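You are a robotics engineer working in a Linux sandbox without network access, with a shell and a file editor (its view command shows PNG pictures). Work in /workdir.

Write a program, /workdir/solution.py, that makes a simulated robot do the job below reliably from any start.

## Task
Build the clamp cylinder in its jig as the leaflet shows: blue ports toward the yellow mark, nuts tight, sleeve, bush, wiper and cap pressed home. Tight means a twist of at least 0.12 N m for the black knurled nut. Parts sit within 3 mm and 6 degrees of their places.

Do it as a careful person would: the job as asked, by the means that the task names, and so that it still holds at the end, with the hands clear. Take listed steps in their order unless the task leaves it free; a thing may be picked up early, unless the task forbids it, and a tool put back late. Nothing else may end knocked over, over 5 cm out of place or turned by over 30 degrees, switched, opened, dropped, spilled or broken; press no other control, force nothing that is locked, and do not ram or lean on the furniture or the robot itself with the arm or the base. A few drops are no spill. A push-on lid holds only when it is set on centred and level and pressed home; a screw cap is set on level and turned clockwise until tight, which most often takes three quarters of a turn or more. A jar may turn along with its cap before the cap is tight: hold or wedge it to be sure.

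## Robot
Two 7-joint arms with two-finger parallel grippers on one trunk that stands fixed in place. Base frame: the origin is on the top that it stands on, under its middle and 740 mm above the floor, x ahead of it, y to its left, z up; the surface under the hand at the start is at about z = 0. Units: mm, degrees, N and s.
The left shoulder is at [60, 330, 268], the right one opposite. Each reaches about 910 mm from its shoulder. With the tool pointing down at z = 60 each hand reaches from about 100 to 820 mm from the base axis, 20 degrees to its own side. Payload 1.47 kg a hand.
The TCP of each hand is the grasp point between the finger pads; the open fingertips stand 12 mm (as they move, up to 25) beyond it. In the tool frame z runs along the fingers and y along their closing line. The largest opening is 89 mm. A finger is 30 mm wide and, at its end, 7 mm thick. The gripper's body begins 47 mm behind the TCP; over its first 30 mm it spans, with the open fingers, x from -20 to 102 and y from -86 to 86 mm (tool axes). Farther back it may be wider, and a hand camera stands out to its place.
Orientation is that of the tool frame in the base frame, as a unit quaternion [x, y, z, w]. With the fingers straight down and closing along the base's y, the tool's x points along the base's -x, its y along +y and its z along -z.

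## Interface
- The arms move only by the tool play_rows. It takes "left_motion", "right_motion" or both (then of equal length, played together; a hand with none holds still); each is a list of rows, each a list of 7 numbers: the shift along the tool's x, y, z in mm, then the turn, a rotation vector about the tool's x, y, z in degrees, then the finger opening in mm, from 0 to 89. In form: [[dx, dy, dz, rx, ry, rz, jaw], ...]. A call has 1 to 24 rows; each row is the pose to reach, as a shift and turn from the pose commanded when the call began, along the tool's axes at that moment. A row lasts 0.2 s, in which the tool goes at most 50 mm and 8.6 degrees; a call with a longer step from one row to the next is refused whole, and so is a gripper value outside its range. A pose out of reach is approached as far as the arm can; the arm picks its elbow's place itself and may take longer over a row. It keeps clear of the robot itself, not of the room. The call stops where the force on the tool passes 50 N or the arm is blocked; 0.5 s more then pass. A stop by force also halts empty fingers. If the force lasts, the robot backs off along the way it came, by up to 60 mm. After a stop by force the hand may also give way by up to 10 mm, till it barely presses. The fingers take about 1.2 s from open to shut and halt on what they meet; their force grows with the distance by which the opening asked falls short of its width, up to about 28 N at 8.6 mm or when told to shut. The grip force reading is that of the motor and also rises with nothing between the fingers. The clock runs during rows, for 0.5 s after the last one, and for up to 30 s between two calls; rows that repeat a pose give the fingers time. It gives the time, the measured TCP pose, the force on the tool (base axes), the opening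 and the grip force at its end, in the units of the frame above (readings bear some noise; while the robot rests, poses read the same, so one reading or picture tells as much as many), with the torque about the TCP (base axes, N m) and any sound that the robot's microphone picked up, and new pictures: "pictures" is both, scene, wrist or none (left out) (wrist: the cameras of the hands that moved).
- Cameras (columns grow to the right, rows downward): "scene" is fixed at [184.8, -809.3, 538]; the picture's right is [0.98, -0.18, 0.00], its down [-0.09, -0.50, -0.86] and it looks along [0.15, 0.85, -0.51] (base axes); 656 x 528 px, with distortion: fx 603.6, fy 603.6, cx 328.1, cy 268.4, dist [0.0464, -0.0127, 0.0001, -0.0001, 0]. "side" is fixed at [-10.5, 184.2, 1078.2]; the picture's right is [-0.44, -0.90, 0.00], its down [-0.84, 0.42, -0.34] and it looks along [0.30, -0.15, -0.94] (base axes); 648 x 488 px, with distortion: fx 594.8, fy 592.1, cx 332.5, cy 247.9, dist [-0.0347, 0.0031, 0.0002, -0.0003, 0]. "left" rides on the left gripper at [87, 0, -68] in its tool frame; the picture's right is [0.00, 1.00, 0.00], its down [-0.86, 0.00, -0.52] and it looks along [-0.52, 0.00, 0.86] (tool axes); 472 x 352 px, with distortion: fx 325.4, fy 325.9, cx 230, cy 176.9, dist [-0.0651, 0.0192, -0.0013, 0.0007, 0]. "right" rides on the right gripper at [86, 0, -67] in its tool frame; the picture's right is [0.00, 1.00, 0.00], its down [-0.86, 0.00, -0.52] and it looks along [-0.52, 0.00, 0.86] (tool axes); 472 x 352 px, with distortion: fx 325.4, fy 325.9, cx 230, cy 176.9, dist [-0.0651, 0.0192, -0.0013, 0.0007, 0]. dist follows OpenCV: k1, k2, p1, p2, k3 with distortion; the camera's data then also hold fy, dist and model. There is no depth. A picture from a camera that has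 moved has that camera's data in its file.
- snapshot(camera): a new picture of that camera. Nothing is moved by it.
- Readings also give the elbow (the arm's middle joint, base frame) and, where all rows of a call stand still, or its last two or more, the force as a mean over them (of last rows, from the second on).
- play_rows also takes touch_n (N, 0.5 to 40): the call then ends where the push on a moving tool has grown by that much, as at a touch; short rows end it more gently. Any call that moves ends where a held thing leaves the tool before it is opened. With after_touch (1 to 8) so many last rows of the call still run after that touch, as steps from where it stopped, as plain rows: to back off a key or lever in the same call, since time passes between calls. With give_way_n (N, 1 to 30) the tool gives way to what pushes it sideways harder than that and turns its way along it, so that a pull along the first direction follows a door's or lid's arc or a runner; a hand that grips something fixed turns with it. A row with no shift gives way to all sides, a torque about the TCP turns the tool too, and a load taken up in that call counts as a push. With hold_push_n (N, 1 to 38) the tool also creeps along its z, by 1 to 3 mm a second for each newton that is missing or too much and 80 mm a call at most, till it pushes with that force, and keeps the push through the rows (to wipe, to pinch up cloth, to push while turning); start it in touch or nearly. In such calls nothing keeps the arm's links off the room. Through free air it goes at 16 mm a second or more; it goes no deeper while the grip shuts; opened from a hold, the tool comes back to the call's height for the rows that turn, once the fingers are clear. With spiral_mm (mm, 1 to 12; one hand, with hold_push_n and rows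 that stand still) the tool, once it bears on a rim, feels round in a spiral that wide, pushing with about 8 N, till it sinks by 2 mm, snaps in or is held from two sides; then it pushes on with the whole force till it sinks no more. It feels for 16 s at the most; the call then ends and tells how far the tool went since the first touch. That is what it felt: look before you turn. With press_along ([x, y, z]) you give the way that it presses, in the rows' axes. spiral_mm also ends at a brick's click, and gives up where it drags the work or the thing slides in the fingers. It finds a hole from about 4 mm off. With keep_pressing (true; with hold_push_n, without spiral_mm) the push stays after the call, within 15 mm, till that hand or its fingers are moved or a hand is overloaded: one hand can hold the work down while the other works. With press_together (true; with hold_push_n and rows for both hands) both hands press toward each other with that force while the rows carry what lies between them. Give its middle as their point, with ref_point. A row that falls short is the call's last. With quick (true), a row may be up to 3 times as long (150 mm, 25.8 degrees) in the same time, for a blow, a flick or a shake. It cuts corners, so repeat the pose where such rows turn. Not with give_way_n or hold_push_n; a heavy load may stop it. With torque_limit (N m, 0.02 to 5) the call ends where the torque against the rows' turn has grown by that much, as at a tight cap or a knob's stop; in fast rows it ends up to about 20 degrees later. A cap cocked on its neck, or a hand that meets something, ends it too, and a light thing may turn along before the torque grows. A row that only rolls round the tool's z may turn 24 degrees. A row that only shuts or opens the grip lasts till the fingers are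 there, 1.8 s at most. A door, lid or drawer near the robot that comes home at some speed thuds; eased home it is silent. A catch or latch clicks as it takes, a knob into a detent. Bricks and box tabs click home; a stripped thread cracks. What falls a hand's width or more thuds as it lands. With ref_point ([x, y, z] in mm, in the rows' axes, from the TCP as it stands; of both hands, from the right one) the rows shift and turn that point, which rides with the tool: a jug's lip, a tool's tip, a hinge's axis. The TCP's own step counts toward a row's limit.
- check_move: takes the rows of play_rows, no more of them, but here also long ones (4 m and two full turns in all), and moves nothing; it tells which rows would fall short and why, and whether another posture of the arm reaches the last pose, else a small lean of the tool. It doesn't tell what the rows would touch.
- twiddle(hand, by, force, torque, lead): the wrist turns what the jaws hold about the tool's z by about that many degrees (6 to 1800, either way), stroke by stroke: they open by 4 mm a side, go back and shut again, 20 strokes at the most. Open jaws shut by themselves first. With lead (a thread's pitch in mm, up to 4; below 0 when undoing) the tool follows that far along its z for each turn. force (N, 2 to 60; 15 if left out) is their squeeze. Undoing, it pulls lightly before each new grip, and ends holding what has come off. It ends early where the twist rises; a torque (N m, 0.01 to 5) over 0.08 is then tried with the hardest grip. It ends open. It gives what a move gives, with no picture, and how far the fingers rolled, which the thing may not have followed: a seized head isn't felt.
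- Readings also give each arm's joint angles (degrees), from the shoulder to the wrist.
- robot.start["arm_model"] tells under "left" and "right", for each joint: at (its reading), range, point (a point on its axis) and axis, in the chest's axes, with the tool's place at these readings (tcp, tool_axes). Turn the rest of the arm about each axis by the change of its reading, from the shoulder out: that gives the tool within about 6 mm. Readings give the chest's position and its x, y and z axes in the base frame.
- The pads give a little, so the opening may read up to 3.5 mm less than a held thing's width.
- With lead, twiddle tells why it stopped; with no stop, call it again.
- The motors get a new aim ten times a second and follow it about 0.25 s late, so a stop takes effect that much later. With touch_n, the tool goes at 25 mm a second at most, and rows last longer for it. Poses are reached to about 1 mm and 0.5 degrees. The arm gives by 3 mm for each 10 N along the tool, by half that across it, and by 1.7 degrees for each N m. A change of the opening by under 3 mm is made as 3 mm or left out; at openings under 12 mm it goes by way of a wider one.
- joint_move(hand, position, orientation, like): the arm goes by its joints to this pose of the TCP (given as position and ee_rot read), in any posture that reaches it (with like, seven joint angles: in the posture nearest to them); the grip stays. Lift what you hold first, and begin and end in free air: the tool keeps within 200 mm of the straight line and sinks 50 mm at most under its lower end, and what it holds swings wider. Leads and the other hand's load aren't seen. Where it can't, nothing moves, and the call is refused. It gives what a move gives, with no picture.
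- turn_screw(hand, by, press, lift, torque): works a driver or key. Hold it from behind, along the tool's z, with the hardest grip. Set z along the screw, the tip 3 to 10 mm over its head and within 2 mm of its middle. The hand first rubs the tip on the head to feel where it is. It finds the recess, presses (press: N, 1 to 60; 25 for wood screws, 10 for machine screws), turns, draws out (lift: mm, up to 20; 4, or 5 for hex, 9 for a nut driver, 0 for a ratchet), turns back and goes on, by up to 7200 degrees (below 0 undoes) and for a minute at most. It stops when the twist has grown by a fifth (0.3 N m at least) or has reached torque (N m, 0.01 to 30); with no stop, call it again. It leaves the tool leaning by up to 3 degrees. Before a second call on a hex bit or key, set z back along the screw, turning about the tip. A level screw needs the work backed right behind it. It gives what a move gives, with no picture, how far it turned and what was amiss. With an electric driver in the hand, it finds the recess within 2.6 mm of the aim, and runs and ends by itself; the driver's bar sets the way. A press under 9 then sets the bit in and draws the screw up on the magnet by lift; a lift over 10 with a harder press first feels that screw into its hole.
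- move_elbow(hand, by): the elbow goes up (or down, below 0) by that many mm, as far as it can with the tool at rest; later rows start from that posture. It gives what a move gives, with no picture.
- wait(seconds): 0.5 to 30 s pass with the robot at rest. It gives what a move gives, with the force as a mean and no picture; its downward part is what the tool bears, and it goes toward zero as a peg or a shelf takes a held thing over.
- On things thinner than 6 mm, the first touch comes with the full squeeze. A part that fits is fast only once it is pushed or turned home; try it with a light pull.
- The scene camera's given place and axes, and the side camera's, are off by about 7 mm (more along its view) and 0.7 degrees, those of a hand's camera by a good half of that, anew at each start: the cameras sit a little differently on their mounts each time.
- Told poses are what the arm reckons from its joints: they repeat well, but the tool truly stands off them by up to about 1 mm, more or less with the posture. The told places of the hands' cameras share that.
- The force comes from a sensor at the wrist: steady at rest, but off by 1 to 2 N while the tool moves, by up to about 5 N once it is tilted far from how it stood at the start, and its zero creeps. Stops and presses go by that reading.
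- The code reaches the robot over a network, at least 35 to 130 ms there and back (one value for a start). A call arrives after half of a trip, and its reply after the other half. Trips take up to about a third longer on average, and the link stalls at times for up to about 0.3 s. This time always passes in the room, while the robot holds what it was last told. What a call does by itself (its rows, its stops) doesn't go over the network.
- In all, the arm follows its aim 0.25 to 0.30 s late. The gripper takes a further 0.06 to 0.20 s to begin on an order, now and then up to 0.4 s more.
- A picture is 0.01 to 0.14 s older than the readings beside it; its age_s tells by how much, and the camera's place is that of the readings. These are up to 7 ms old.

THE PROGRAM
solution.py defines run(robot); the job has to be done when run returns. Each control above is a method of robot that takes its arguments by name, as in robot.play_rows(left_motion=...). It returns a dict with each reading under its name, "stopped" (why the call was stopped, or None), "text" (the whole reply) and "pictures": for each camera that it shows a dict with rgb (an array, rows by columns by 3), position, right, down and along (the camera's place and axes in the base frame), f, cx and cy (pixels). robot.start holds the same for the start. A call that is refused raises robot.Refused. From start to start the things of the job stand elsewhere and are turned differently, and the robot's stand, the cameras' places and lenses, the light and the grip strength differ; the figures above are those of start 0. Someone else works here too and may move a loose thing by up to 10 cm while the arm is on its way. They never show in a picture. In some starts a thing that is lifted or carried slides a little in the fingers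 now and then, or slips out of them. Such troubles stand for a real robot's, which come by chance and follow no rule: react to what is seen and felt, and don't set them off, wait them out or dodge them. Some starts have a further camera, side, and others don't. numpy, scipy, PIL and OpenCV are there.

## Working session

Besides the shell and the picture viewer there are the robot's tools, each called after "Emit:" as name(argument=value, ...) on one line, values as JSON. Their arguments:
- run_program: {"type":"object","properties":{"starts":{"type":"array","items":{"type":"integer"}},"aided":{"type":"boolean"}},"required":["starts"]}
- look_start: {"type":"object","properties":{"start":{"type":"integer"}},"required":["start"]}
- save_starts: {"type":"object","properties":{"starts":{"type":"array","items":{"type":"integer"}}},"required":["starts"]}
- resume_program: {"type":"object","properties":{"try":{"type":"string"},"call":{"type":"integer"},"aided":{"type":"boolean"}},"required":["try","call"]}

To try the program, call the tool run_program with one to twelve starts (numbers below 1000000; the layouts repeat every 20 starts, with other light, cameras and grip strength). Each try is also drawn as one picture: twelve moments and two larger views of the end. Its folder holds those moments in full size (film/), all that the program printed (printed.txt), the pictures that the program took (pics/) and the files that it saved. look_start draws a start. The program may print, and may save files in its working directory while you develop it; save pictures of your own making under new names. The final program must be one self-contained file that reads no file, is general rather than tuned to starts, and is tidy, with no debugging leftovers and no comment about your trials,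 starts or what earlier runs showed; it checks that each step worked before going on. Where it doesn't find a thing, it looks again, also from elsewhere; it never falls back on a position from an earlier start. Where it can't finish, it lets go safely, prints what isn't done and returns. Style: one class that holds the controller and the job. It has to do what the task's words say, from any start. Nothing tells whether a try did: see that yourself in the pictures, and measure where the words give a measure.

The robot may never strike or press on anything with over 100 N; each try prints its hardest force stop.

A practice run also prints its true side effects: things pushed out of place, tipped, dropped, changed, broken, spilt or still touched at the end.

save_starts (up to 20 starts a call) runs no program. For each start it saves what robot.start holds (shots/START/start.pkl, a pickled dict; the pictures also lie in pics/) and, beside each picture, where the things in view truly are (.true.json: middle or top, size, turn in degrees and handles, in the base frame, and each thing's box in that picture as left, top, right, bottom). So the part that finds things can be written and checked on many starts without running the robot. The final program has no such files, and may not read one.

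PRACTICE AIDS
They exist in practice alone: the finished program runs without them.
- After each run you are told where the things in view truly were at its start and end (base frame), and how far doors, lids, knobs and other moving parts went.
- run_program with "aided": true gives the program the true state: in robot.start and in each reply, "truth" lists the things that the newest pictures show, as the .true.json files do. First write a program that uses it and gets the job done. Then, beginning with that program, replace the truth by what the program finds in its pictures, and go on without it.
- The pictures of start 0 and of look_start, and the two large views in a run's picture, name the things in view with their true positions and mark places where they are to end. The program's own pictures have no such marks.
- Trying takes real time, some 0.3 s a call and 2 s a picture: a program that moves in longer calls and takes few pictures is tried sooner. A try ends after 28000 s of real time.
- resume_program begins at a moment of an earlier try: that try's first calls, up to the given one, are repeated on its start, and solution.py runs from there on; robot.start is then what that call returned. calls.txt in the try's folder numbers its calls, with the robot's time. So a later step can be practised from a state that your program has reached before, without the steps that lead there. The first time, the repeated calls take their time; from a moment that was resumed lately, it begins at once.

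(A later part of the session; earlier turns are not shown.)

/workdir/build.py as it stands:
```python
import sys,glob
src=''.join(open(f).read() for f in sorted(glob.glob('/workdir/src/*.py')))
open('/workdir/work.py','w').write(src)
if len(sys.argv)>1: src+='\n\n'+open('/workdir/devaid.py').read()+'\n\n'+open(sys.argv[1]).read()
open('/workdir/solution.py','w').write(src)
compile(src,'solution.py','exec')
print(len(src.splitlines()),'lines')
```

```bash
cd /workdir && grep -l "In doubt" runs/0[56]*/printed.txt | while read f; do echo $f $(tr '\n' ' ' < $f | cut -c1-220); done; for r in 065_start123 062_start83 059_start63; do echo == $r; grep -E "^CP|nudge\(|SIGHT|station ->" runs/$r/log.txt | sed -n '/CP gasket/,/CP sleeve/p' | sed 's/^ *//' | cut -c1-170 | head -40; done
```

```text
runs/058_start57/printed.txt In doubt: the gasket did not lie flat. The cylinder is built. DONE t 1758.7
runs/059_start64/printed.txt In doubt: the gasket was not seen in its place. The cylinder is built. DONE t 1956.3
runs/062_start82/printed.txt In doubt: the wiper was not seen in its place. The cylinder is built. DONE t 1742.8
runs/062_start87/printed.txt Stopped: the sleeve did not snap home. Not done: sleeve, barrel, gasket, rod cover, nut, nut, nut, nut, bush, wiper, cap. In doubt: the blue seal did not lie flat. In doubt: the white ring did not lie flat. In doubt: the
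runs/062_start88/printed.txt In doubt: the wiper was not seen in its place. The cylinder is built. DONE t 2128.3
runs/062_start94/printed.txt In doubt: the wiper was not seen in its place. The cylinder is built. DONE t 1905.8
runs/063_start20/printed.txt FAILED the gasket could not be put in 1083 In doubt: the blue seal did not lie flat. The cylinder is built. DONE t 2005.8
runs/063_start23/printed.txt FAILED the wiper did not snap home 1393 In doubt: the blue seal did not lie flat. The cylinder is built. DONE t 1828.3
runs/063_start38/printed.txt FAILED the gasket could not be put in 1504 FAILED the bush was not found 2006 FAILED the wiper did not snap home 2281 In doubt: the wiper was not seen in its place. The cylinder is built. DONE t 2911.4
runs/063_start39/printed.txt FAILED the sleeve could not be put in 1340 In doubt: the blue seal was not seen in its place. In doubt: the white ring did not lie flat. The cylinder is built. DONE t 2351.5
runs/065_start123/printed.txt Stopped: the bush could not be put in. Not done: bush, wiper, cap. In doubt: the white ring did not lie flat. DONE t 1874.0
runs/066_start203/printed.txt In doubt: the blue seal did not lie flat. In doubt: the white ring did not lie flat. The cylinder is built.
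== 065_start123
CP gasket call 64 t 96.4
SIGHT gasket v 22 m0.69 t12 [-1.   3.7  3.8] true [-0.   3.9  5. ] 11 -> (False, 12)
nudge(gasket@[249.1 153.8  35.8] z[-0.0, 0.2, 0.98], gasket@[250.  150.1  32. ] z[0.0, 0.0, 1.0], 0) t133
station -> {position=[307.3 150.1  48.3] opening=0 cost=13.30 hand=left} cpu0.1
SIGHT gasket v 23 m0.61 t1 [-1.1  0.1  0.1] true [-1.  -0.1  0. ] 0 -> (False, 1)
CP piston rod call 102 t 157.1
SIGHT piston rod v 26 m0.49 t1 [0.4 1.7 0.8] true [-0.  -0.1  0.5] 0 -> (False, 1)
CP blue seal call 131 t 195.3
SIGHT blue seal v 29 m0.76 t22 [-1.3  1.   6.8] true [-1.   0.9  7. ] 21 -> (False, 22)
nudge(blue seal@[248.8 151.2  53.8] z[-0.32, 0.2, 0.93], blue seal@[250.  150.1  47. ] z[0.0, 0.0, 1.0], 0) t234
station -> {position=[250.   99.3  59.3] opening=0 cost=23.92 hand=left} cpu0.1
SIGHT blue seal v 30 m0.56 t22 [-0.7  0.3  7.8] true [-1.   0.9  7. ] 19 -> (False, 22)
nudge(blue seal@[249.3 150.5  54.8] z[-0.37, 0.07, 0.93], blue seal@[250.  150.1  47. ] z[0.0, 0.0, 1.0], 1) t264
station -> {position=[250.   99.3  59.3] opening=0 cost=16.48 hand=left} cpu0.1
SIGHT blue seal v 31 m0.63 t25 [-0.6 -0.8  8.1] true [-1.  -1.1  8. ] 26 -> (False, 25)
nudge(blue seal@[249.4 149.3  55.1] z[-0.24, -0.35, 0.91], blue seal@[250.  150.1  47. ] z[0.0, 0.0, 1.0], 2) t296
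station -> {position=[250.   99.3  59.3] opening=0 cost=2.00 hand=left} cpu0.2
SIGHT blue seal v 32 m0.56 t22 [-1.2 -1.3  7.6] true [-0.  -0.1  7. ] 22 -> (False, 22)
nudge(blue seal@[248.8 148.8  54.6] z[-0.18, -0.33, 0.93], blue seal@[250.  150.1  47. ] z[0.0, 0.0, 1.0], 3) t324
station -> {position=[250.   99.3  59.3] opening=0 cost=1.32 hand=left} cpu0.2
SIGHT blue seal v 33 m0.62 t0 [0.5 0.2 0.2] true [-0.  -0.1  0. ] 0 -> (False, 0)
CP white ring call 233 t 353.3
SIGHT white ring v 38 m0.76 t12 [-0.8  0.4  4.3] true [-3.  -0.1  4. ] 14 -> (False, 12)
nudge(white ring@[249.3 150.5  57.3] z[-0.2, -0.03, 0.98], white ring@[250.  150.1  53. ] z[0.0, 0.0, 1.0], 0) t428
station -> {position=[250.   99.3  65.3] opening=0 cost=10.47 hand=left} cpu0.1
SIGHT white ring v 39 m0.79 t12 [-1.4  0.2  4.2] true [-2.   2.9  4. ] 13 -> (False, 12)
nudge(white ring@[248.6 150.3  57.2] z[-0.15, 0.13, 0.98], white ring@[250.  150.1  53. ] z[0.0, 0.0, 1.0], 1) t457
station -> {position=[250.   99.3  65.3] opening=0 cost=27.76 hand=left} cpu0.1
SIGHT white ring v 40 m0.77 t11 [-1.6  0.5  4.3] true [-2.   2.9  4. ] 13 -> (False, 11)
nudge(white ring@[248.4 150.6  57.3] z[-0.14, 0.14, 0.98], white ring@[250.  150.1  53. ] z[0.0, 0.0, 1.0], 2) t486
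station -> {position=[250.   99.3  65.3] opening=0 cost=28.95 hand=left} cpu0.1
SIGHT white ring v 41 m0.79 t12 [-1.7  0.5  4.4] true [-2.   2.9  4. ] 13 -> (False, 12)
nudge(white ring@[248.4 150.6  57.4] z[-0.15, 0.14, 0.98], white ring@[250.  150.1  53. ] z[0.0, 0.0, 1.0], 3) t515
station -> {position=[250.   99.3  65.3] opening=0 cost=28.96 hand=left} cpu0.1
SIGHT white ring v 42 m0.75 t12 [-2.   0.5  4.7] true [-2.   2.9  4. ] 14 -> (False, 12)
nudge(white ring@[248.1 150.6  57.7] z[-0.16, 0.14, 0.98], white ring@[250.  150.1  53. ] z[0.0, 0.0, 1.0], 4) t544
station -> {position=[250.   99.3  65.3] opening=0 cost=27.22 hand=left} cpu0.1
CP piston plate call 368 t 566.5
SIGHT piston plate v 45 m0.64 t1 [-0.6  0.3 -0.2] true [-0.  -0.1  0. ] 0 -> (False, 1)
CP sleeve call 394 t 602.3
== 062_start83
CP gasket call 68 t 98.8
SIGHT gasket v 23 m0.67 t0 [-0.2  0.  -0. ] true [-0.3  0.   0. ] 0 -> (False, 0)
CP piston rod call 94 t 139.7
SIGHT piston rod v 28 m0.63 t1 [0.1 0.  0.1] true [-0.3  0.   0.5] 0 -> (False, 1)
CP blue seal call 124 t 177.1
SIGHT blue seal v 31 m0.71 t27 [-1.3 -1.4  7.5] true [-0.3 -2.   8. ] 27 -> (False, 27)
nudge(blue seal@[249.  148.6  54.5] z[-0.21, -0.41, 0.89], blue seal@[250.3 150.   47. ] z[0.0, 0.0, 1.0], 0) t216
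station -> {position=[250.5  99.4  59.3] opening=0 cost=1.23 hand=left} cpu0.2
SIGHT blue seal v 32 m0.60 t0 [0.8 0.5 0.2] true [0.7 1.  0. ] 0 -> (False, 0)
CP white ring call 168 t 245.2
SIGHT white ring v 37 m0.77 t1 [ 0.7  0.6 -0.6] true [-0.3  1.   0. ] 0 -> (False, 1)
CP piston plate call 220 t 327.6
SIGHT piston plate v 40 m0.61 t1 [ 0.1  0.9 -0.4] true [-0.3  0.   0. ] 0 -> (False, 1)
CP sleeve call 247 t 368.7
CP gasket call 314 t 474.5
SIGHT gasket v 49 m0.59 t0 [-0.4  0.3  0.3] true [-1.3  0.   0. ] 0 -> (False, 0)
CP rod cover call 341 t 511.8
SIGHT rod cover v 54 m0.74 t0 [-0.9  0.1  0.1] true [-1.3  0.   0.5] 0 -> (False, 0)
CP nut call 371 t 555.8
SIGHT nut v 59 m0.61 t0 [-0.1 -0.   5.7] true [-0.3  0.   6. ] 0 -> (False, 0)
station -> {position=[272.4 128.1 149. ] opening=22 cost=0.02 hand=left} cpu0.1
CP nut call 458 t 722.4
SIGHT nut v 62 m0.83 t0 [0.7 0.4 5.9] true [-0.3  0.   6. ] 0 -> (False, 0)
station -> {position=[272.4 172.1 149. ] opening=22 cost=0.29 hand=left} cpu0.1
CP nut call 510 t 837.4
SIGHT nut v 65 m0.87 t0 [0.8 0.7 5.8] true [-0.3  0.   6. ] 0 -> (False, 0)
station -> {position=[228.4 128.1 149. ] opening=22 cost=0.31 hand=left} cpu0.1
CP nut call 564 t 960.6
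SIGHT nut v 72 m0.65 t0 [ 0.1 -0.2  5.7] true [43.7  0.   0. ] 0 -> (False, 0)
station -> {position=[228.4 172.1 149. ] opening=22 cost=0.64 hand=left} cpu0.1
station -> {position=[272.4 172.1 143.5] opening=22 cost=0.32 hand=left} cpu0.1
station -> {position=[228.4 128.1 143.5] opening=22 cost=0.35 hand=left} cpu0.1
station -> {position=[272.4 128.1 143.5] opening=22 cost=0.03 hand=left} cpu0.1
station -> {position=[228.4 172.1 143.5] opening=22 cost=0.72 hand=left} cpu0.1
station -> {position=[272.4 172.1 143.5] opening=22 cost=0.32 hand=left} cpu0.1
station -> {position=[228.4 128.1 143.5] opening=22 cost=0.35 hand=left} cpu0.1
station -> {position=[272.4 128.1 143.5] opening=22 cost=0.03 hand=left} cpu0.1
station -> {position=[228.4 172.1 143.5] opening=22 cost=0.72 hand=left} cpu0.1
station -> {position=[272.4 172.1 143.5] opening=22 cost=0.32 hand=left} cpu0.1
station -> {position=[228.4 128.1 143.5] opening=22 cost=0.35 hand=left} cpu0.1
== 059_start63
CP gasket call 62 t 94.2
SIGHT gasket v 21 m0.66 t1 [-0.3 -0.2 -0.1] true [-0.1 -0.5  0. ] 0 -> (False, 1)
CP piston rod call 88 t 134.7
SIGHT piston rod v 26 m0.61 t1 [ 0.2 -0.   0.3] true [-0.1  0.5  0.5] 0 -> (False, 1)
CP blue seal call 120 t 175.1
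SIGHT blue seal v 33 m0.82 t25 [ 0.5 -0.5  7.6] true [ 0.9 -0.5  8. ] 26 -> (False, 25)
nudge(blue seal@[250.6 149.   54.6] z[0.19, -0.39, 0.9], blue seal@[250.1 149.5  47. ] z[0.0, 0.0, 1.0], 0) t257
station -> {position=[250.4  98.9  59.3] opening=0 cost=1.10 hand=left} cpu0.1
SIGHT blue seal v 34 m0.75 t6 [-0.1  1.2  7. ] true [-0.1  0.5  6. ] 14 -> (False, 6)
nudge(blue seal@[250.  150.8  54. ] z[0.08, -0.06, 1.0], blue seal@[250.1 149.5  47. ] z[0.0, 0.0, 1.0], 1) t287
station -> {position=[301.2 149.6  59.3] opening=0 cost=2.47 hand=left} cpu0.1
SIGHT blue seal v 35 m0.65 t0 [0.1 1.3 0.1] true [-0.1  1.5  0. ] 0 -> (False, 0)
CP white ring call 206 t 316.5
SIGHT white ring v 40 m0.74 t1 [ 0.4  1.2 -0.3] true [-0.1  1.5  0. ] 0 -> (False, 1)
CP piston plate call 257 t 399.9
SIGHT piston plate v 43 m0.64 t1 [-0.3  0.6  0. ] true [-0.1  0.5  0. ] 0 -> (False, 1)
CP sleeve call 285 t 441.9
CP gasket call 352 t 548.3
SIGHT gasket v 52 m0.57 t1 [ 0.4  0.5 -0.1] true [0.9 0.5 0. ] 0 -> (False, 1)
CP rod cover call 380 t 587.6
SIGHT rod cover v 57 m0.74 t1 [ 0.3 -0.6  0.4] true [-0.1 -0.5  0.5] 0 -> (False, 1)
CP nut call 410 t 633.4
SIGHT nut v 62 m0.54 t0 [0.2 0.  5.8] true [-0.1  0.5  6. ] 0 -> (False, 0)
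station -> {position=[272.4 127.6 149. ] opening=22 cost=0.02 hand=left} cpu0.1
CP nut call 495 t 798.5
SIGHT nut v 67 m0.70 t0 [0.8 0.1 5.8] true [-0.1  0.5  6. ] 0 -> (False, 0)
station -> {position=[228.4 127.6 149. ] opening=22 cost=0.31 hand=left} cpu0.1
CP nut call 574 t 955.9
SIGHT nut v 72 m0.50 t0 [0.5 0.  5.9] true [-0.1  0.5  6. ] 0 -> (False, 0)
station -> {position=[272.4 171.6 149. ] opening=22 cost=0.28 hand=left} cpu0.1
CP nut call 653 t 1112.1
SIGHT nut v 79 m0.67 t0 [0.3 0.2 6.1] true [ -0.1 -43.5   0. ] 0 -> (False, 0)
station -> {position=[228.4 171.6 149. ] opening=22 cost=0.64 hand=left} cpu0.1
station -> {position=[272.4 171.6 143.5] opening=22 cost=0.32 hand=left} cpu0.1
station -> {position=[228.4 127.6 143.5] opening=22 cost=0.35 hand=left} cpu0.1
station -> {position=[272.4 127.6 143.5] opening=22 cost=0.03 hand=left} cpu0.1
station -> {position=[228.4 171.6 143.5] opening=22 cost=0.72 hand=left} cpu0.1
station -> {position=[272.4 171.6 143.5] opening=22 cost=0.32 hand=left} cpu0.1
station -> {position=[228.4 127.6 143.5] opening=22 cost=0.35 hand=left} cpu0.1
station -> {position=[272.4 127.6 143.5] opening=22 cost=0.03 hand=left} cpu0.1
```

```bash
cd /workdir && python3 build.py && python3 tmp/lint.py && rm -rf data/src_067 && cp -r src data/src_067 && cp solution.py data/solution_067.py && md5sum solution.py
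```

```text
2338 lines
undefined set()
self.? set()
unused set() set()
long []
c392f47063b42e446442c6837366d8b4  solution.py
```

Emit:
run_program(starts=[221,223,224,226,227,228,229,230,231,233,235,237], aided=false)

```text
start 221: the program ran to its end; ended at 1667 s after 921 calls; force stops 0; side effects: none; picture: runs/067_start221/film.png
truly, at the start (base frame, mm): end cover middle [521.0, 584.0, 59.0], turned 168.0 degrees; piston rod middle [271.0, 593.0, 64.0], turned -178.0 degrees; black gasket middle [354.0, 465.0, 28.0], turned -98.0 degrees; black gasket middle [341.0, 382.0, 28.0], turned -98.0 degrees; blue piston seal middle [265.0, 478.0, 29.0], turned -98.0 degrees; white guide ring middle [252.0, 395.0, 29.0], turned -98.0 degrees; dark piston plate middle [443.0, 452.0, 29.0], turned -98.0 degrees; cylinder barrel middle [462.0, 28.0, 28.0], turned -179.0 degrees; rod cover middle [165.0, 241.0, 14.0], turned -71.0 degrees; brass cushion sleeve middle [199.0, 32.0, 7.0], turned 118.0 degrees; bronze rod bush middle [315.0, -200.0, 12.0], turned -9.0 degrees; green wiper ring middle [362.0, -76.0, 30.0], turned -88.0 degrees; red thread cap middle [405.0, 84.0, 9.0], turned 41.0 degrees; black knurled nut middle [251.0, 226.0, 8.0], turned -59.0 degrees; black knurled nut middle [281.0, 49.0, 26.0], turned 28.0 degrees; black knurled nut middle [232.0, -79.0, 7.0], turned 101.0 degrees
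truly, at the end (base frame, mm): end cover middle [350.0, 200.0, 69.0], turned -90.0 degrees; piston rod middle [350.0, 201.0, 91.0], turned 132.0 degrees; black gasket middle [350.0, 201.0, 92.0], turned -79.0 degrees; black gasket middle [350.0, 200.0, 32.0], turned -81.0 degrees; blue piston seal middle [350.0, 200.0, 47.0], turned -107.0 degrees; white guide ring middle [350.0, 200.0, 53.0], turned 174.0 degrees; dark piston plate middle [351.0, 200.0, 59.0], turned -113.0 degrees; cylinder barrel middle [350.0, 200.0, 62.0], turned -134.0 degrees; rod cover middle [350.0, 201.0, 98.0], turned -91.0 degrees; brass cushion sleeve middle [350.0, 201.0, 70.0], turned 134.0 degrees; bronze rod bush middle [350.0, 201.0, 111.0], turned 15.0 degrees; green wiper ring middle [350.0, 201.0, 127.0], turned -71.0 degrees; red thread cap middle [350.0, 201.0, 150.0], turned 57.0 degrees; black knurled nut middle [372.0, 222.0, 122.0], turned 30.0 degrees; black knurled nut middle [328.0, 178.0, 122.0], turned -60.0 degrees; black knurled nut middle [328.0, 222.0, 122.0], turned -18.0 degrees
The cylinder is built.

start 223: the program ran to its end; ended at 1797 s after 999 calls; force stops 0; side effects: none; picture: runs/067_start223/film.png
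truly, at the start (base frame, mm): end cover middle [265.0, 307.0, 59.0], turned 163.0 degrees; piston rod middle [106.0, 130.0, 64.0], turned 35.0 degrees; black gasket middle [270.0, 549.0, 28.0], turned -103.0 degrees; black gasket middle [250.0, 467.0, 28.0], turned -103.0 degrees; blue piston seal middle [182.0, 570.0, 29.0], turned -103.0 degrees; white guide ring middle [163.0, 488.0, 29.0], turned -103.0 degrees; dark piston plate middle [357.0, 528.0, 29.0], turned -103.0 degrees; cylinder barrel middle [362.0, 105.0, 28.0], turned -149.0 degrees; rod cover middle [369.0, 1.0, 14.0], turned -55.0 degrees; brass cushion sleeve middle [178.0, 42.0, 7.0], turned 173.0 degrees; bronze rod bush middle [7.0, -221.0, 12.0], turned -45.0 degrees; green wiper ring middle [216.0, -138.0, 30.0], turned -89.0 degrees; red thread cap middle [87.0, -236.0, 9.0], turned -99.0 degrees; black knurled nut middle [374.0, 191.0, 8.0], turned -97.0 degrees; black knurled nut middle [411.0, -108.0, 8.0], turned -85.0 degrees; black knurled nut middle [290.0, 36.0, 8.0], turned -3.0 degrees
truly, at the end (base frame, mm): end cover middle [250.0, 150.0, 69.0], turned -91.0 degrees; piston rod middle [250.0, 150.0, 91.0], turned 59.0 degrees; black gasket middle [250.0, 151.0, 92.0], turned -89.0 degrees; black gasket middle [250.0, 150.0, 32.0], turned -89.0 degrees; blue piston seal middle [250.0, 151.0, 47.0], turned -112.0 degrees; white guide ring middle [250.0, 151.0, 53.0], turned -153.0 degrees; dark piston plate middle [250.0, 150.0, 59.0], turned -113.0 degrees; cylinder barrel middle [250.0, 150.0, 62.0], turned -121.0 degrees; rod cover middle [250.0, 151.0, 98.0], turned -91.0 degrees; brass cushion sleeve middle [250.0, 150.0, 70.0], turned 168.0 degrees; bronze rod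 bush middle [-15.0, -60.0, 12.0], turned 94.0 degrees; green wiper ring middle [216.0, -138.0, 30.0], turned -89.0 degrees; red thread cap middle [87.0, -236.0, 9.0], turned -99.0 degrees; black knurled nut middle [228.0, 128.0, 122.0], turned -63.0 degrees; black knurled nut middle [272.0, 172.0, 122.0], turned 46.0 degrees; black knurled nut middle [272.0, 128.0, 122.0], turned -53.0 degrees
Stopped: the bush could not be put in. Not done: bush, wiper, cap.

start 224: the program ran to its end; ended at 1820 s after 963 calls; force stops 0; side effects: none; picture: runs/067_start224/film.png
truly, at the start (base frame, mm): end cover middle [551.0, -102.0, 59.0], turned 100.0 degrees; piston rod middle [352.0, 404.0, 64.0], turned -87.0 degrees; black gasket middle [297.0, 263.0, 28.0], turned -111.0 degrees; black gasket middle [268.0, 185.0, 28.0], turned -111.0 degrees; blue piston seal middle [213.0, 295.0, 29.0], turned -111.0 degrees; white guide ring middle [184.0, 216.0, 29.0], turned -111.0 degrees; dark piston plate middle [382.0, 232.0, 29.0], turned -111.0 degrees; cylinder barrel middle [532.0, 13.0, 28.0], turned 85.0 degrees; rod cover middle [438.0, -333.0, 14.0], turned 111.0 degrees; brass cushion sleeve middle [298.0, -72.0, 7.0], turned -70.0 degrees; bronze rod bush middle [460.0, -217.0, 12.0], turned -97.0 degrees; green wiper ring middle [271.0, -268.0, 30.0], turned -74.0 degrees; red thread cap middle [304.0, -217.0, 9.0], turned 25.0 degrees; black knurled nut middle [132.0, -174.0, 10.0], turned -166.0 degrees; black knurled nut middle [473.0, 38.0, 7.0], turned 14.0 degrees; black knurled nut middle [261.0, -173.0, 26.0], turned 6.0 degrees
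truly, at the end (base frame, mm): end cover middle [400.0, 0.0, 69.0], turned -90.0 degrees; piston rod middle [400.0, 0.0, 91.0], turned -107.0 degrees; black gasket middle [399.0, 1.0, 92.0], turned -99.0 degrees; black gasket middle [400.0, 0.0, 32.0], turned -102.0 degrees; blue piston seal middle [400.0, 1.0, 47.0], turned 126.0 degrees; white guide ring middle [400.0, 1.0, 53.0], turned 144.0 degrees; dark piston plate middle [400.0, 1.0, 59.0], turned -111.0 degrees; cylinder barrel middle [400.0, 0.0, 62.0], turned 124.0 degrees; rod cover middle [400.0, 1.0, 98.0], turned -90.0 degrees; brass cushion sleeve middle [400.0, 0.0, 70.0], turned -92.0 degrees; bronze rod bush middle [400.0, 1.0, 111.0], turned -62.0 degrees; green wiper ring middle [400.0, 1.0, 127.0], turned -75.0 degrees; red thread cap middle [400.0, 0.0, 151.0], turned -35.0 degrees; black knurled nut middle [378.0, -22.0, 122.0], turned -143.0 degrees; black knurled nut middle [422.0, -22.0, 122.0], turned -52.0 degrees; black knurled nut middle [422.0, 22.0, 122.0], turned 26.0 degrees
The cylinder is built.

start 226: the program ran to its end; ended at 1576 s after 910 calls; force stops 0; side effects: none; picture: runs/067_start226/film.png
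truly, at the start (base frame, mm): end cover middle [164.0, 218.0, 59.0], turned -68.0 degrees; piston rod middle [492.0, 441.0, 64.0], turned -39.0 degrees; black gasket middle [310.0, 648.0, 28.0], turned -77.0 degrees; black gasket middle [330.0, 566.0, 28.0], turned -77.0 degrees; blue piston seal middle [223.0, 627.0, 29.0], turned -77.0 degrees; white guide ring middle [242.0, 545.0, 29.0], turned -77.0 degrees; dark piston plate middle [398.0, 668.0, 29.0], turned -77.0 degrees; cylinder barrel middle [370.0, 145.0, 28.0], turned -52.0 degrees; rod cover middle [240.0, -170.0, 14.0], turned -18.0 degrees; brass cushion sleeve middle [520.0, 112.0, 7.0], turned -42.0 degrees; bronze rod bush middle [110.0, -84.0, 12.0], turned -2.0 degrees; green wiper ring middle [394.0, -55.0, 30.0], turned -92.0 degrees; red thread cap middle [495.0, -51.0, 9.0], turned 148.0 degrees; black knurled nut middle [320.0, -8.0, 26.0], turned 172.0 degrees; black knurled nut middle [528.0, 192.0, 8.0], turned -131.0 degrees; black knurled nut middle [213.0, 126.0, 8.0], turned -107.0 degrees
truly, at the end (base frame, mm): end cover middle [350.0, 250.0, 69.0], turned -90.0 degrees; piston rod middle [350.0, 250.0, 91.0], turned -60.0 degrees; black gasket middle [350.0, 250.0, 92.0], turned -93.0 degrees; black gasket middle [350.0, 250.0, 32.0], turned -71.0 degrees; white guide ring middle [350.0, 250.0, 53.0], turned -114.0 degrees; dark piston plate middle [351.0, 251.0, 59.0], turned -109.0 degrees; cylinder barrel middle [350.0, 250.0, 62.0], turned -29.0 degrees; rod cover middle [350.0, 251.0, 98.0], turned -91.0 degrees; brass cushion sleeve middle [350.0, 250.0, 70.0], turned 87.0 degrees; bronze rod bush middle [350.0, 251.0, 111.0], turned 33.0 degrees; green wiper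 ring middle [350.0, 251.0, 127.0], turned -59.0 degrees; red thread cap middle [350.0, 250.0, 150.0], turned 179.0 degrees; black knurled nut middle [328.0, 272.0, 122.0], turned 12.0 degrees; black knurled nut middle [328.0, 228.0, 122.0], turned -95.0 degrees; black knurled nut middle [372.0, 228.0, 122.0], turned -90.0 degrees; black knurled nut middle [372.0, 272.0, 122.0], turned 0.0 degrees
The cylinder is built.

start 227: the program ran to its end; ended at 1589 s after 932 calls; force stops 0; side effects: none; picture: runs/067_start227/film.png
truly, at the start (base frame, mm): end cover middle [433.0, 387.0, 59.0], turned 167.0 degrees; piston rod middle [492.0, 255.0, 64.0], turned 81.0 degrees; black gasket middle [381.0, 577.0, 28.0], turned -85.0 degrees; black gasket middle [388.0, 493.0, 28.0], turned -85.0 degrees; blue piston seal middle [291.0, 570.0, 29.0], turned -85.0 degrees; white guide ring middle [298.0, 486.0, 29.0], turned -85.0 degrees; dark piston plate middle [471.0, 584.0, 29.0], turned -85.0 degrees; cylinder barrel middle [537.0, 158.0, 28.0], turned -106.0 degrees; rod cover middle [462.0, 1.0, 14.0], turned 128.0 degrees; brass cushion sleeve middle [345.0, 323.0, 7.0], turned 46.0 degrees; bronze rod bush middle [196.0, 265.0, 12.0], turned 120.0 degrees; green wiper ring middle [295.0, -105.0, 30.0], turned -92.0 degrees; red thread cap middle [555.0, 26.0, 9.0], turned 9.0 degrees; black knurled nut middle [449.0, 142.0, 18.0], turned -36.0 degrees; black knurled nut middle [208.0, 75.0, 8.0], turned -38.0 degrees; black knurled nut middle [256.0, 109.0, 8.0], turned 134.0 degrees
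truly, at the end (base frame, mm): end cover middle [400.0, 200.0, 69.0], turned -90.0 degrees; piston rod middle [400.0, 200.0, 91.0], turned 94.0 degrees; black gasket middle [400.0, 201.0, 92.0], turned -83.0 degrees; black gasket middle [400.0, 200.0, 32.0], turned -80.0 degrees; blue piston seal middle [400.0, 200.0, 47.0], turned -111.0 degrees; white guide ring middle [400.0, 201.0, 53.0], turned -120.0 degrees; dark piston plate middle [400.0, 200.0, 59.0], turned -110.0 degrees; cylinder barrel middle [400.0, 200.0, 62.0], turned -92.0 degrees; rod cover middle [400.0, 200.0, 98.0], turned -90.0 degrees; brass cushion sleeve middle [400.0, 200.0, 70.0], turned 39.0 degrees; bronze rod bush middle [400.0, 200.0, 111.0], turned 140.0 degrees; green wiper ring middle [400.0, 200.0, 127.0], turned -47.0 degrees; red thread cap middle [400.0, 200.0, 151.0], turned 20.0 degrees; black knurled nut middle [422.0, 222.0, 122.0], turned 5.0 degrees; black knurled nut middle [378.0, 178.0, 122.0], turned -96.0 degrees; black knurled nut middle [422.0, 178.0, 122.0], turned -90.0 degrees
The cylinder is built.

start 228: the program ran to its end; ended at 1577 s after 891 calls; force stops 0; side effects: none; picture: runs/067_start228/film.png
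truly, at the start (base frame, mm): end cover middle [471.0, 239.0, 59.0], turned 144.0 degrees; piston rod middle [220.0, 259.0, 64.0], turned 169.0 degrees; black gasket middle [249.0, 527.0, 28.0], turned -88.0 degrees; black gasket middle [252.0, 443.0, 28.0], turned -88.0 degrees; blue piston seal middle [159.0, 524.0, 29.0], turned -88.0 degrees; white guide ring middle [162.0, 440.0, 29.0], turned -88.0 degrees; dark piston plate middle [339.0, 530.0, 29.0], turned -88.0 degrees; cylinder barrel middle [202.0, 152.0, 28.0], turned -57.0 degrees; rod cover middle [478.0, -105.0, 14.0], turned 85.0 degrees; brass cushion sleeve middle [528.0, -174.0, 7.0], turned 50.0 degrees; bronze rod bush middle [435.0, 28.0, 12.0], turned 33.0 degrees; green wiper ring middle [280.0, -143.0, 30.0], turned -100.0 degrees; red thread cap middle [383.0, -72.0, 9.0], turned -172.0 degrees; black knurled nut middle [357.0, 152.0, 17.0], turned -165.0 degrees; black knurled nut middle [286.0, -29.0, 26.0], turned -80.0 degrees; black knurled nut middle [345.0, 45.0, 8.0], turned -33.0 degrees
truly, at the end (base frame, mm): end cover middle [350.0, 150.0, 69.0], turned -90.0 degrees; piston rod middle [350.0, 150.0, 91.0], turned 135.0 degrees; black gasket middle [350.0, 151.0, 92.0], turned -88.0 degrees; black gasket middle [350.0, 150.0, 32.0], turned -89.0 degrees; blue piston seal middle [350.0, 150.0, 47.0], turned -149.0 degrees; dark piston plate middle [351.0, 151.0, 59.0], turned -113.0 degrees; cylinder barrel middle [350.0, 150.0, 62.0], turned 48.0 degrees; rod cover middle [350.0, 151.0, 98.0], turned -91.0 degrees; bronze rod bush middle [350.0, 151.0, 111.0], turned 42.0 degrees; green wiper ring middle [350.0, 151.0, 127.0], turned -79.0 degrees; red thread cap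 middle [350.0, 150.0, 150.0], turned -155.0 degrees; black knurled nut middle [372.0, 172.0, 122.0], turned -129.0 degrees; black knurled nut middle [328.0, 172.0, 122.0], turned 13.0 degrees; black knurled nut middle [372.0, 128.0, 122.0], turned -65.0 degrees; black knurled nut middle [328.0, 128.0, 122.0], turned -95.0 degrees; grey parts board middle [246.0, 485.0, 13.0], turned -88.0 degrees
The cylinder is built.

start 229: the program ran to its end; ended at 1703 s after 885 calls; force stops 0; side effects: none; picture: runs/067_start229/film.png
truly, at the start (base frame, mm): end cover middle [311.0, 322.0, 59.0], turned -113.0 degrees; piston rod middle [136.0, 540.0, 64.0], turned -166.0 degrees; black gasket middle [416.0, 531.0, 28.0], turned -102.0 degrees; black gasket middle [397.0, 449.0, 28.0], turned -102.0 degrees; blue piston seal middle [328.0, 550.0, 29.0], turned -102.0 degrees; white guide ring middle [310.0, 468.0, 29.0], turned -102.0 degrees; dark piston plate middle [503.0, 512.0, 29.0], turned -102.0 degrees; cylinder barrel middle [480.0, 236.0, 28.0], turned -56.0 degrees; rod cover middle [468.0, 24.0, 14.0], turned 5.0 degrees; brass cushion sleeve middle [290.0, 40.0, 10.0], turned 68.0 degrees; bronze rod bush middle [393.0, -203.0, 12.0], turned 15.0 degrees; green wiper ring middle [210.0, -46.0, 30.0], turned -112.0 degrees; red thread cap middle [523.0, -156.0, 9.0], turned -42.0 degrees; black knurled nut middle [484.0, 121.0, 8.0], turned -89.0 degrees; black knurled nut middle [343.0, 83.0, 18.0], turned -27.0 degrees; black knurled nut middle [170.0, 143.0, 8.0], turned 72.0 degrees
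truly, at the end (base frame, mm): end cover middle [350.0, 150.0, 69.0], turned -90.0 degrees; piston rod middle [350.0, 150.0, 91.0], turned 74.0 degrees; black gasket middle [350.0, 150.0, 92.0], turned -88.0 degrees; black gasket middle [350.0, 150.0, 32.0], turned -77.0 degrees; blue piston seal middle [350.0, 150.0, 47.0], turned -110.0 degrees; white guide ring middle [350.0, 150.0, 53.0], turned -115.0 degrees; dark piston plate middle [350.0, 150.0, 59.0], turned -110.0 degrees; cylinder barrel middle [350.0, 150.0, 62.0], turned -41.0 degrees; rod cover middle [350.0, 151.0, 98.0], turned -91.0 degrees; brass cushion sleeve middle [350.0, 150.0, 70.0], turned -169.0 degrees; bronze rod bush middle [350.0, 151.0, 111.0], turned 23.0 degrees; green wiper ring middle [350.0, 151.0, 127.0], turned -73.0 degrees; red thread cap middle [350.0, 150.0, 150.0], turned 30.0 degrees; black knurled nut middle [328.0, 128.0, 122.0], turned -98.0 degrees; black knurled nut middle [372.0, 128.0, 122.0], turned -144.0 degrees; black knurled nut middle [372.0, 172.0, 122.0], turned 12.0 degrees
The cylinder is built.

start 230: the program ran to its end; ended at 1718 s after 911 calls; force stops 0; side effects: none; picture: runs/067_start230/film.png
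truly, at the start (base frame, mm): end cover middle [452.0, 129.0, 59.0], turned 139.0 degrees; piston rod middle [331.0, 156.0, 64.0], turned -71.0 degrees; black gasket middle [462.0, 361.0, 28.0], turned -88.0 degrees; black gasket middle [465.0, 277.0, 28.0], turned -88.0 degrees; blue piston seal middle [372.0, 358.0, 29.0], turned -88.0 degrees; white guide ring middle [375.0, 274.0, 29.0], turned -88.0 degrees; dark piston plate middle [552.0, 364.0, 29.0], turned -88.0 degrees; cylinder barrel middle [275.0, 46.0, 28.0], turned -5.0 degrees; rod cover middle [543.0, -100.0, 14.0], turned 158.0 degrees; brass cushion sleeve middle [536.0, 8.0, 7.0], turned -136.0 degrees; bronze rod bush middle [301.0, -88.0, 12.0], turned -131.0 degrees; green wiper ring middle [491.0, -300.0, 30.0], turned -96.0 degrees; red thread cap middle [227.0, -317.0, 9.0], turned -56.0 degrees; black knurled nut middle [228.0, -24.0, 8.0], turned -36.0 degrees; black knurled nut middle [447.0, -150.0, 8.0], turned 141.0 degrees; black knurled nut middle [405.0, -247.0, 26.0], turned 114.0 degrees
truly, at the end (base frame, mm): end cover middle [400.0, 0.0, 69.0], turned -90.0 degrees; piston rod middle [400.0, 0.0, 91.0], turned -138.0 degrees; black gasket middle [400.0, 0.0, 92.0], turned -88.0 degrees; black gasket middle [400.0, 0.0, 32.0], turned -86.0 degrees; blue piston seal middle [400.0, 0.0, 47.0], turned -93.0 degrees; white guide ring middle [400.0, 0.0, 53.0], turned -84.0 degrees; cylinder barrel middle [400.0, 0.0, 62.0], turned -64.0 degrees; rod cover middle [400.0, 0.0, 98.0], turned -91.0 degrees; brass cushion sleeve middle [400.0, 0.0, 70.0], turned -169.0 degrees; bronze rod bush middle [400.0, 0.0, 111.0], turned -116.0 degrees; green wiper ring middle [400.0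, 0.0, 127.0], turned -52.0 degrees; red thread cap middle [400.0, 0.0, 150.0], turned -27.0 degrees; black knurled nut middle [422.0, 22.0, 122.0], turned 4.0 degrees; black knurled nut middle [422.0, -22.0, 122.0], turned -100.0 degrees; black knurled nut middle [378.0, 22.0, 122.0], turned 12.0 degrees; black knurled nut middle [378.0, -22.0, 122.0], turned 125.0 degrees
The cylinder is built.

start 231: the program ran to its end; ended at 1651 s after 900 calls; force stops 0; side effects: none; picture: runs/067_start231/film.png
truly, at the start (base frame, mm): end cover middle [312.0, 41.0, 59.0], turned -168.0 degrees; piston rod middle [471.0, 11.0, 64.0], turned 69.0 degrees; black gasket middle [345.0, 285.0, 28.0], turned -64.0 degrees; black gasket middle [381.0, 209.0, 28.0], turned -64.0 degrees; blue piston seal middle [264.0, 246.0, 29.0], turned -64.0 degrees; white guide ring middle [300.0, 170.0, 29.0], turned -64.0 degrees; dark piston plate middle [426.0, 324.0, 29.0], turned -64.0 degrees; cylinder barrel middle [209.0, -45.0, 28.0], turned -125.0 degrees; rod cover middle [331.0, -195.0, 14.0], turned 16.0 degrees; brass cushion sleeve middle [547.0, -19.0, 7.0], turned 137.0 degrees; bronze rod bush middle [570.0, -272.0, 12.0], turned -31.0 degrees; green wiper ring middle [362.0, -394.0, 30.0], turned -89.0 degrees; red thread cap middle [236.0, -279.0, 9.0], turned -54.0 degrees; black knurled nut middle [500.0, -382.0, 8.0], turned -25.0 degrees; black knurled nut middle [528.0, -433.0, 8.0], turned 30.0 degrees; black knurled nut middle [424.0, -343.0, 8.0], turned 14.0 degrees
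truly, at the end (base frame, mm): end cover middle [400.0, -100.0, 69.0], turned -90.0 degrees; piston rod middle [400.0, -100.0, 91.0], turned 23.0 degrees; black gasket middle [400.0, -100.0, 92.0], turned 168.0 degrees; black gasket middle [400.0, -101.0, 32.0], turned -100.0 degrees; blue piston seal middle [400.0, -100.0, 47.0], turned -76.0 degrees; white guide ring middle [400.0, -100.0, 53.0], turned -107.0 degrees; dark piston plate middle [400.0, -100.0, 59.0], turned -165.0 degrees; cylinder barrel middle [400.0, -100.0, 62.0], turned -141.0 degrees; rod cover middle [400.0, -100.0, 98.0], turned -91.0 degrees; brass cushion sleeve middle [400.0, -100.0, 70.0], turned 91.0 degrees; bronze rod bush middle [400.0, -100.0, 111.0], turned -1.0 degrees; green wiper ring middle [400.0, -100.0, 127.0], turned -46.0 degrees; red thread cap middle [400.0, -100.0, 150.0], turned -40.0 degrees; black knurled nut middle [422.0, -122.0, 122.0], turned -62.0 degrees; black knurled nut middle [378.0, -122.0, 122.0], turned -74.0 degrees; black knurled nut middle [378.0, -78.0, 122.0], turned 103.0 degrees
The cylinder is built.

start 233: the program ran to its end; ended at 1538 s after 860 calls; force stops 0; side effects: none; picture: runs/067_start233/film.png
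truly, at the start (base frame, mm): end cover middle [536.0, 385.0, 59.0], turned 9.0 degrees; piston rod middle [533.0, 221.0, 64.0], turned -158.0 degrees; black gasket middle [330.0, 350.0, 28.0], turned -107.0 degrees; black gasket middle [306.0, 269.0, 28.0], turned -107.0 degrees; blue piston seal middle [244.0, 376.0, 29.0], turned -107.0 degrees; white guide ring middle [219.0, 295.0, 29.0], turned -107.0 degrees; dark piston plate middle [416.0, 323.0, 29.0], turned -107.0 degrees; cylinder barrel middle [212.0, 102.0, 28.0], turned -112.0 degrees; rod cover middle [554.0, -53.0, 14.0], turned -78.0 degrees; brass cushion sleeve middle [429.0, -253.0, 7.0], turned 176.0 degrees; bronze rod bush middle [509.0, 141.0, 12.0], turned 64.0 degrees; green wiper ring middle [370.0, -190.0, 30.0], turned -90.0 degrees; red thread cap middle [253.0, -95.0, 8.0], turned 110.0 degrees; black knurled nut middle [251.0, -177.0, 8.0], turned 111.0 degrees; black knurled nut middle [513.0, 12.0, 8.0], turned 62.0 degrees; black knurled nut middle [376.0, -308.0, 8.0], turned 1.0 degrees
truly, at the end (base frame, mm): end cover middle [400.0, 100.0, 69.0], turned -90.0 degrees; piston rod middle [400.0, 100.0, 91.0], turned -146.0 degrees; black gasket middle [400.0, 101.0, 92.0], turned -92.0 degrees; black gasket middle [400.0, 100.0, 32.0], turned -3.0 degrees; blue piston seal middle [400.0, 100.0, 47.0], turned -93.0 degrees; white guide ring middle [400.0, 100.0, 53.0], turned -77.0 degrees; dark piston plate middle [400.0, 101.0, 59.0], turned -104.0 degrees; cylinder barrel middle [400.0, 100.0, 62.0], turned -98.0 degrees; rod cover middle [400.0, 101.0, 98.0], turned -90.0 degrees; brass cushion sleeve middle [400.0, 100.0, 70.0], turned -100.0 degrees; bronze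 rod bush middle [400.0, 101.0, 111.0], turned 78.0 degrees; green wiper ring middle [400.0, 101.0, 127.0], turned -70.0 degrees; red thread cap middle [400.0, 100.0, 150.0], turned 27.0 degrees; black knurled nut middle [422.0, 122.0, 122.0], turned 3.0 degrees; black knurled nut middle [378.0, 78.0, 122.0], turned -125.0 degrees; black knurled nut middle [378.0, 122.0, 122.0], turned 176.0 degrees
The cylinder is built.

start 235: the program ran to its end; ended at 1739 s after 848 calls; force stops 0; side effects: none; picture: runs/067_start235/film.png
truly, at the start (base frame, mm): end cover middle [511.0, 224.0, 59.0], turned 7.0 degrees; piston rod middle [181.0, 388.0, 64.0], turned 173.0 degrees; black gasket middle [434.0, 445.0, 28.0], turned -113.0 degrees; black gasket middle [402.0, 368.0, 28.0], turned -113.0 degrees; blue piston seal middle [351.0, 480.0, 29.0], turned -113.0 degrees; white guide ring middle [319.0, 402.0, 29.0], turned -113.0 degrees; dark piston plate middle [517.0, 410.0, 29.0], turned -113.0 degrees; cylinder barrel middle [178.0, 103.0, 28.0], turned 38.0 degrees; rod cover middle [323.0, -179.0, 14.0], turned -103.0 degrees; brass cushion sleeve middle [362.0, -17.0, 7.0], turned 60.0 degrees; bronze rod bush middle [412.0, 223.0, 12.0], turned -70.0 degrees; green wiper ring middle [492.0, -182.0, 30.0], turned -80.0 degrees; red thread cap middle [289.0, -309.0, 9.0], turned -129.0 degrees; black knurled nut middle [242.0, 197.0, 8.0], turned -5.0 degrees; black knurled nut middle [434.0, -176.0, 26.0], turned -15.0 degrees; black knurled nut middle [275.0, 24.0, 8.0], turned -6.0 degrees
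truly, at the end (base frame, mm): end cover middle [400.0, 100.0, 69.0], turned -90.0 degrees; piston rod middle [400.0, 100.0, 91.0], turned 86.0 degrees; black gasket middle [400.0, 99.0, 92.0], turned -81.0 degrees; black gasket middle [400.0, 100.0, 32.0], turned -79.0 degrees; blue piston seal middle [400.0, 100.0, 47.0], turned -123.0 degrees; white guide ring middle [400.0, 100.0, 53.0], turned -108.0 degrees; dark piston plate middle [400.0, 100.0, 59.0], turned -113.0 degrees; cylinder barrel middle [400.0, 100.0, 62.0], turned 53.0 degrees; rod cover middle [400.0, 100.0, 98.0], turned -92.0 degrees; brass cushion sleeve middle [400.0, 100.0, 70.0], turned 92.0 degrees; bronze rod bush middle [400.0, 100.0, 111.0], turned 134.0 degrees; green wiper ring middle [400.0, 100.0, 127.0], turned -50.0 degrees; red thread cap middle [400.0, 100.0, 150.0], turned -38.0 degrees; black knurled nut middle [378.0, 78.0, 122.0], turned -129.0 degrees; black knurled nut middle [378.0, 122.0, 122.0], turned 161.0 degrees; black knurled nut middle [422.0, 122.0, 122.0], turned 93.0 degrees
The cylinder is built.

start 237: the program ran to its end; ended at 1692 s after 903 calls; force stops 0; side effects: none; picture: runs/067_start237/film.png
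truly, at the start (base frame, mm): end cover middle [344.0, 361.0, 59.0], turned 43.0 degrees; piston rod middle [481.0, 411.0, 64.0], turned -92.0 degrees; black gasket middle [291.0, 588.0, 28.0], turned -111.0 degrees; black gasket middle [262.0, 510.0, 28.0], turned -111.0 degrees; blue piston seal middle [207.0, 620.0, 29.0], turned -111.0 degrees; white guide ring middle [178.0, 541.0, 29.0], turned -111.0 degrees; dark piston plate middle [376.0, 557.0, 29.0], turned -111.0 degrees; cylinder barrel middle [429.0, -168.0, 28.0], turned -96.0 degrees; rod cover middle [430.0, -55.0, 14.0], turned -2.0 degrees; brass cushion sleeve middle [323.0, -192.0, 7.0], turned 149.0 degrees; bronze rod bush middle [174.0, 272.0, 12.0], turned -105.0 degrees; green wiper ring middle [320.0, -90.0, 30.0], turned -90.0 degrees; red thread cap middle [244.0, -197.0, 9.0], turned -141.0 degrees; black knurled nut middle [459.0, 283.0, 8.0], turned 107.0 degrees; black knurled nut middle [211.0, -83.0, 8.0], turned 37.0 degrees; black knurled nut middle [194.0, -123.0, 8.0], turned -46.0 degrees
truly, at the end (base frame, mm): end cover middle [350.0, 200.0, 69.0], turned -90.0 degrees; piston rod middle [350.0, 200.0, 91.0], turned -109.0 degrees; black gasket middle [350.0, 200.0, 92.0], turned -99.0 degrees; black gasket middle [350.0, 200.0, 32.0], turned -99.0 degrees; blue piston seal middle [350.0, 200.0, 47.0], turned -108.0 degrees; white guide ring middle [350.0, 200.0, 53.0], turned -111.0 degrees; dark piston plate middle [350.0, 201.0, 59.0], turned -111.0 degrees; cylinder barrel middle [350.0, 200.0, 62.0], turned -35.0 degrees; rod cover middle [350.0, 200.0, 98.0], turned -90.0 degrees; brass cushion sleeve middle [350.0, 200.0, 70.0], turned -123.0 degrees;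 bronze rod bush middle [350.0, 200.0, 111.0], turned -63.0 degrees; green wiper ring middle [350.0, 200.0, 127.0], turned -76.0 degrees; red thread cap middle [350.0, 200.0, 151.0], turned 116.0 degrees; black knurled nut middle [328.0, 178.0, 122.0], turned -61.0 degrees; black knurled nut middle [328.0, 222.0, 122.0], turned 57.0 degrees; black knurled nut middle [372.0, 222.0, 122.0], turned 50.0 degrees
The cylinder is built.
```

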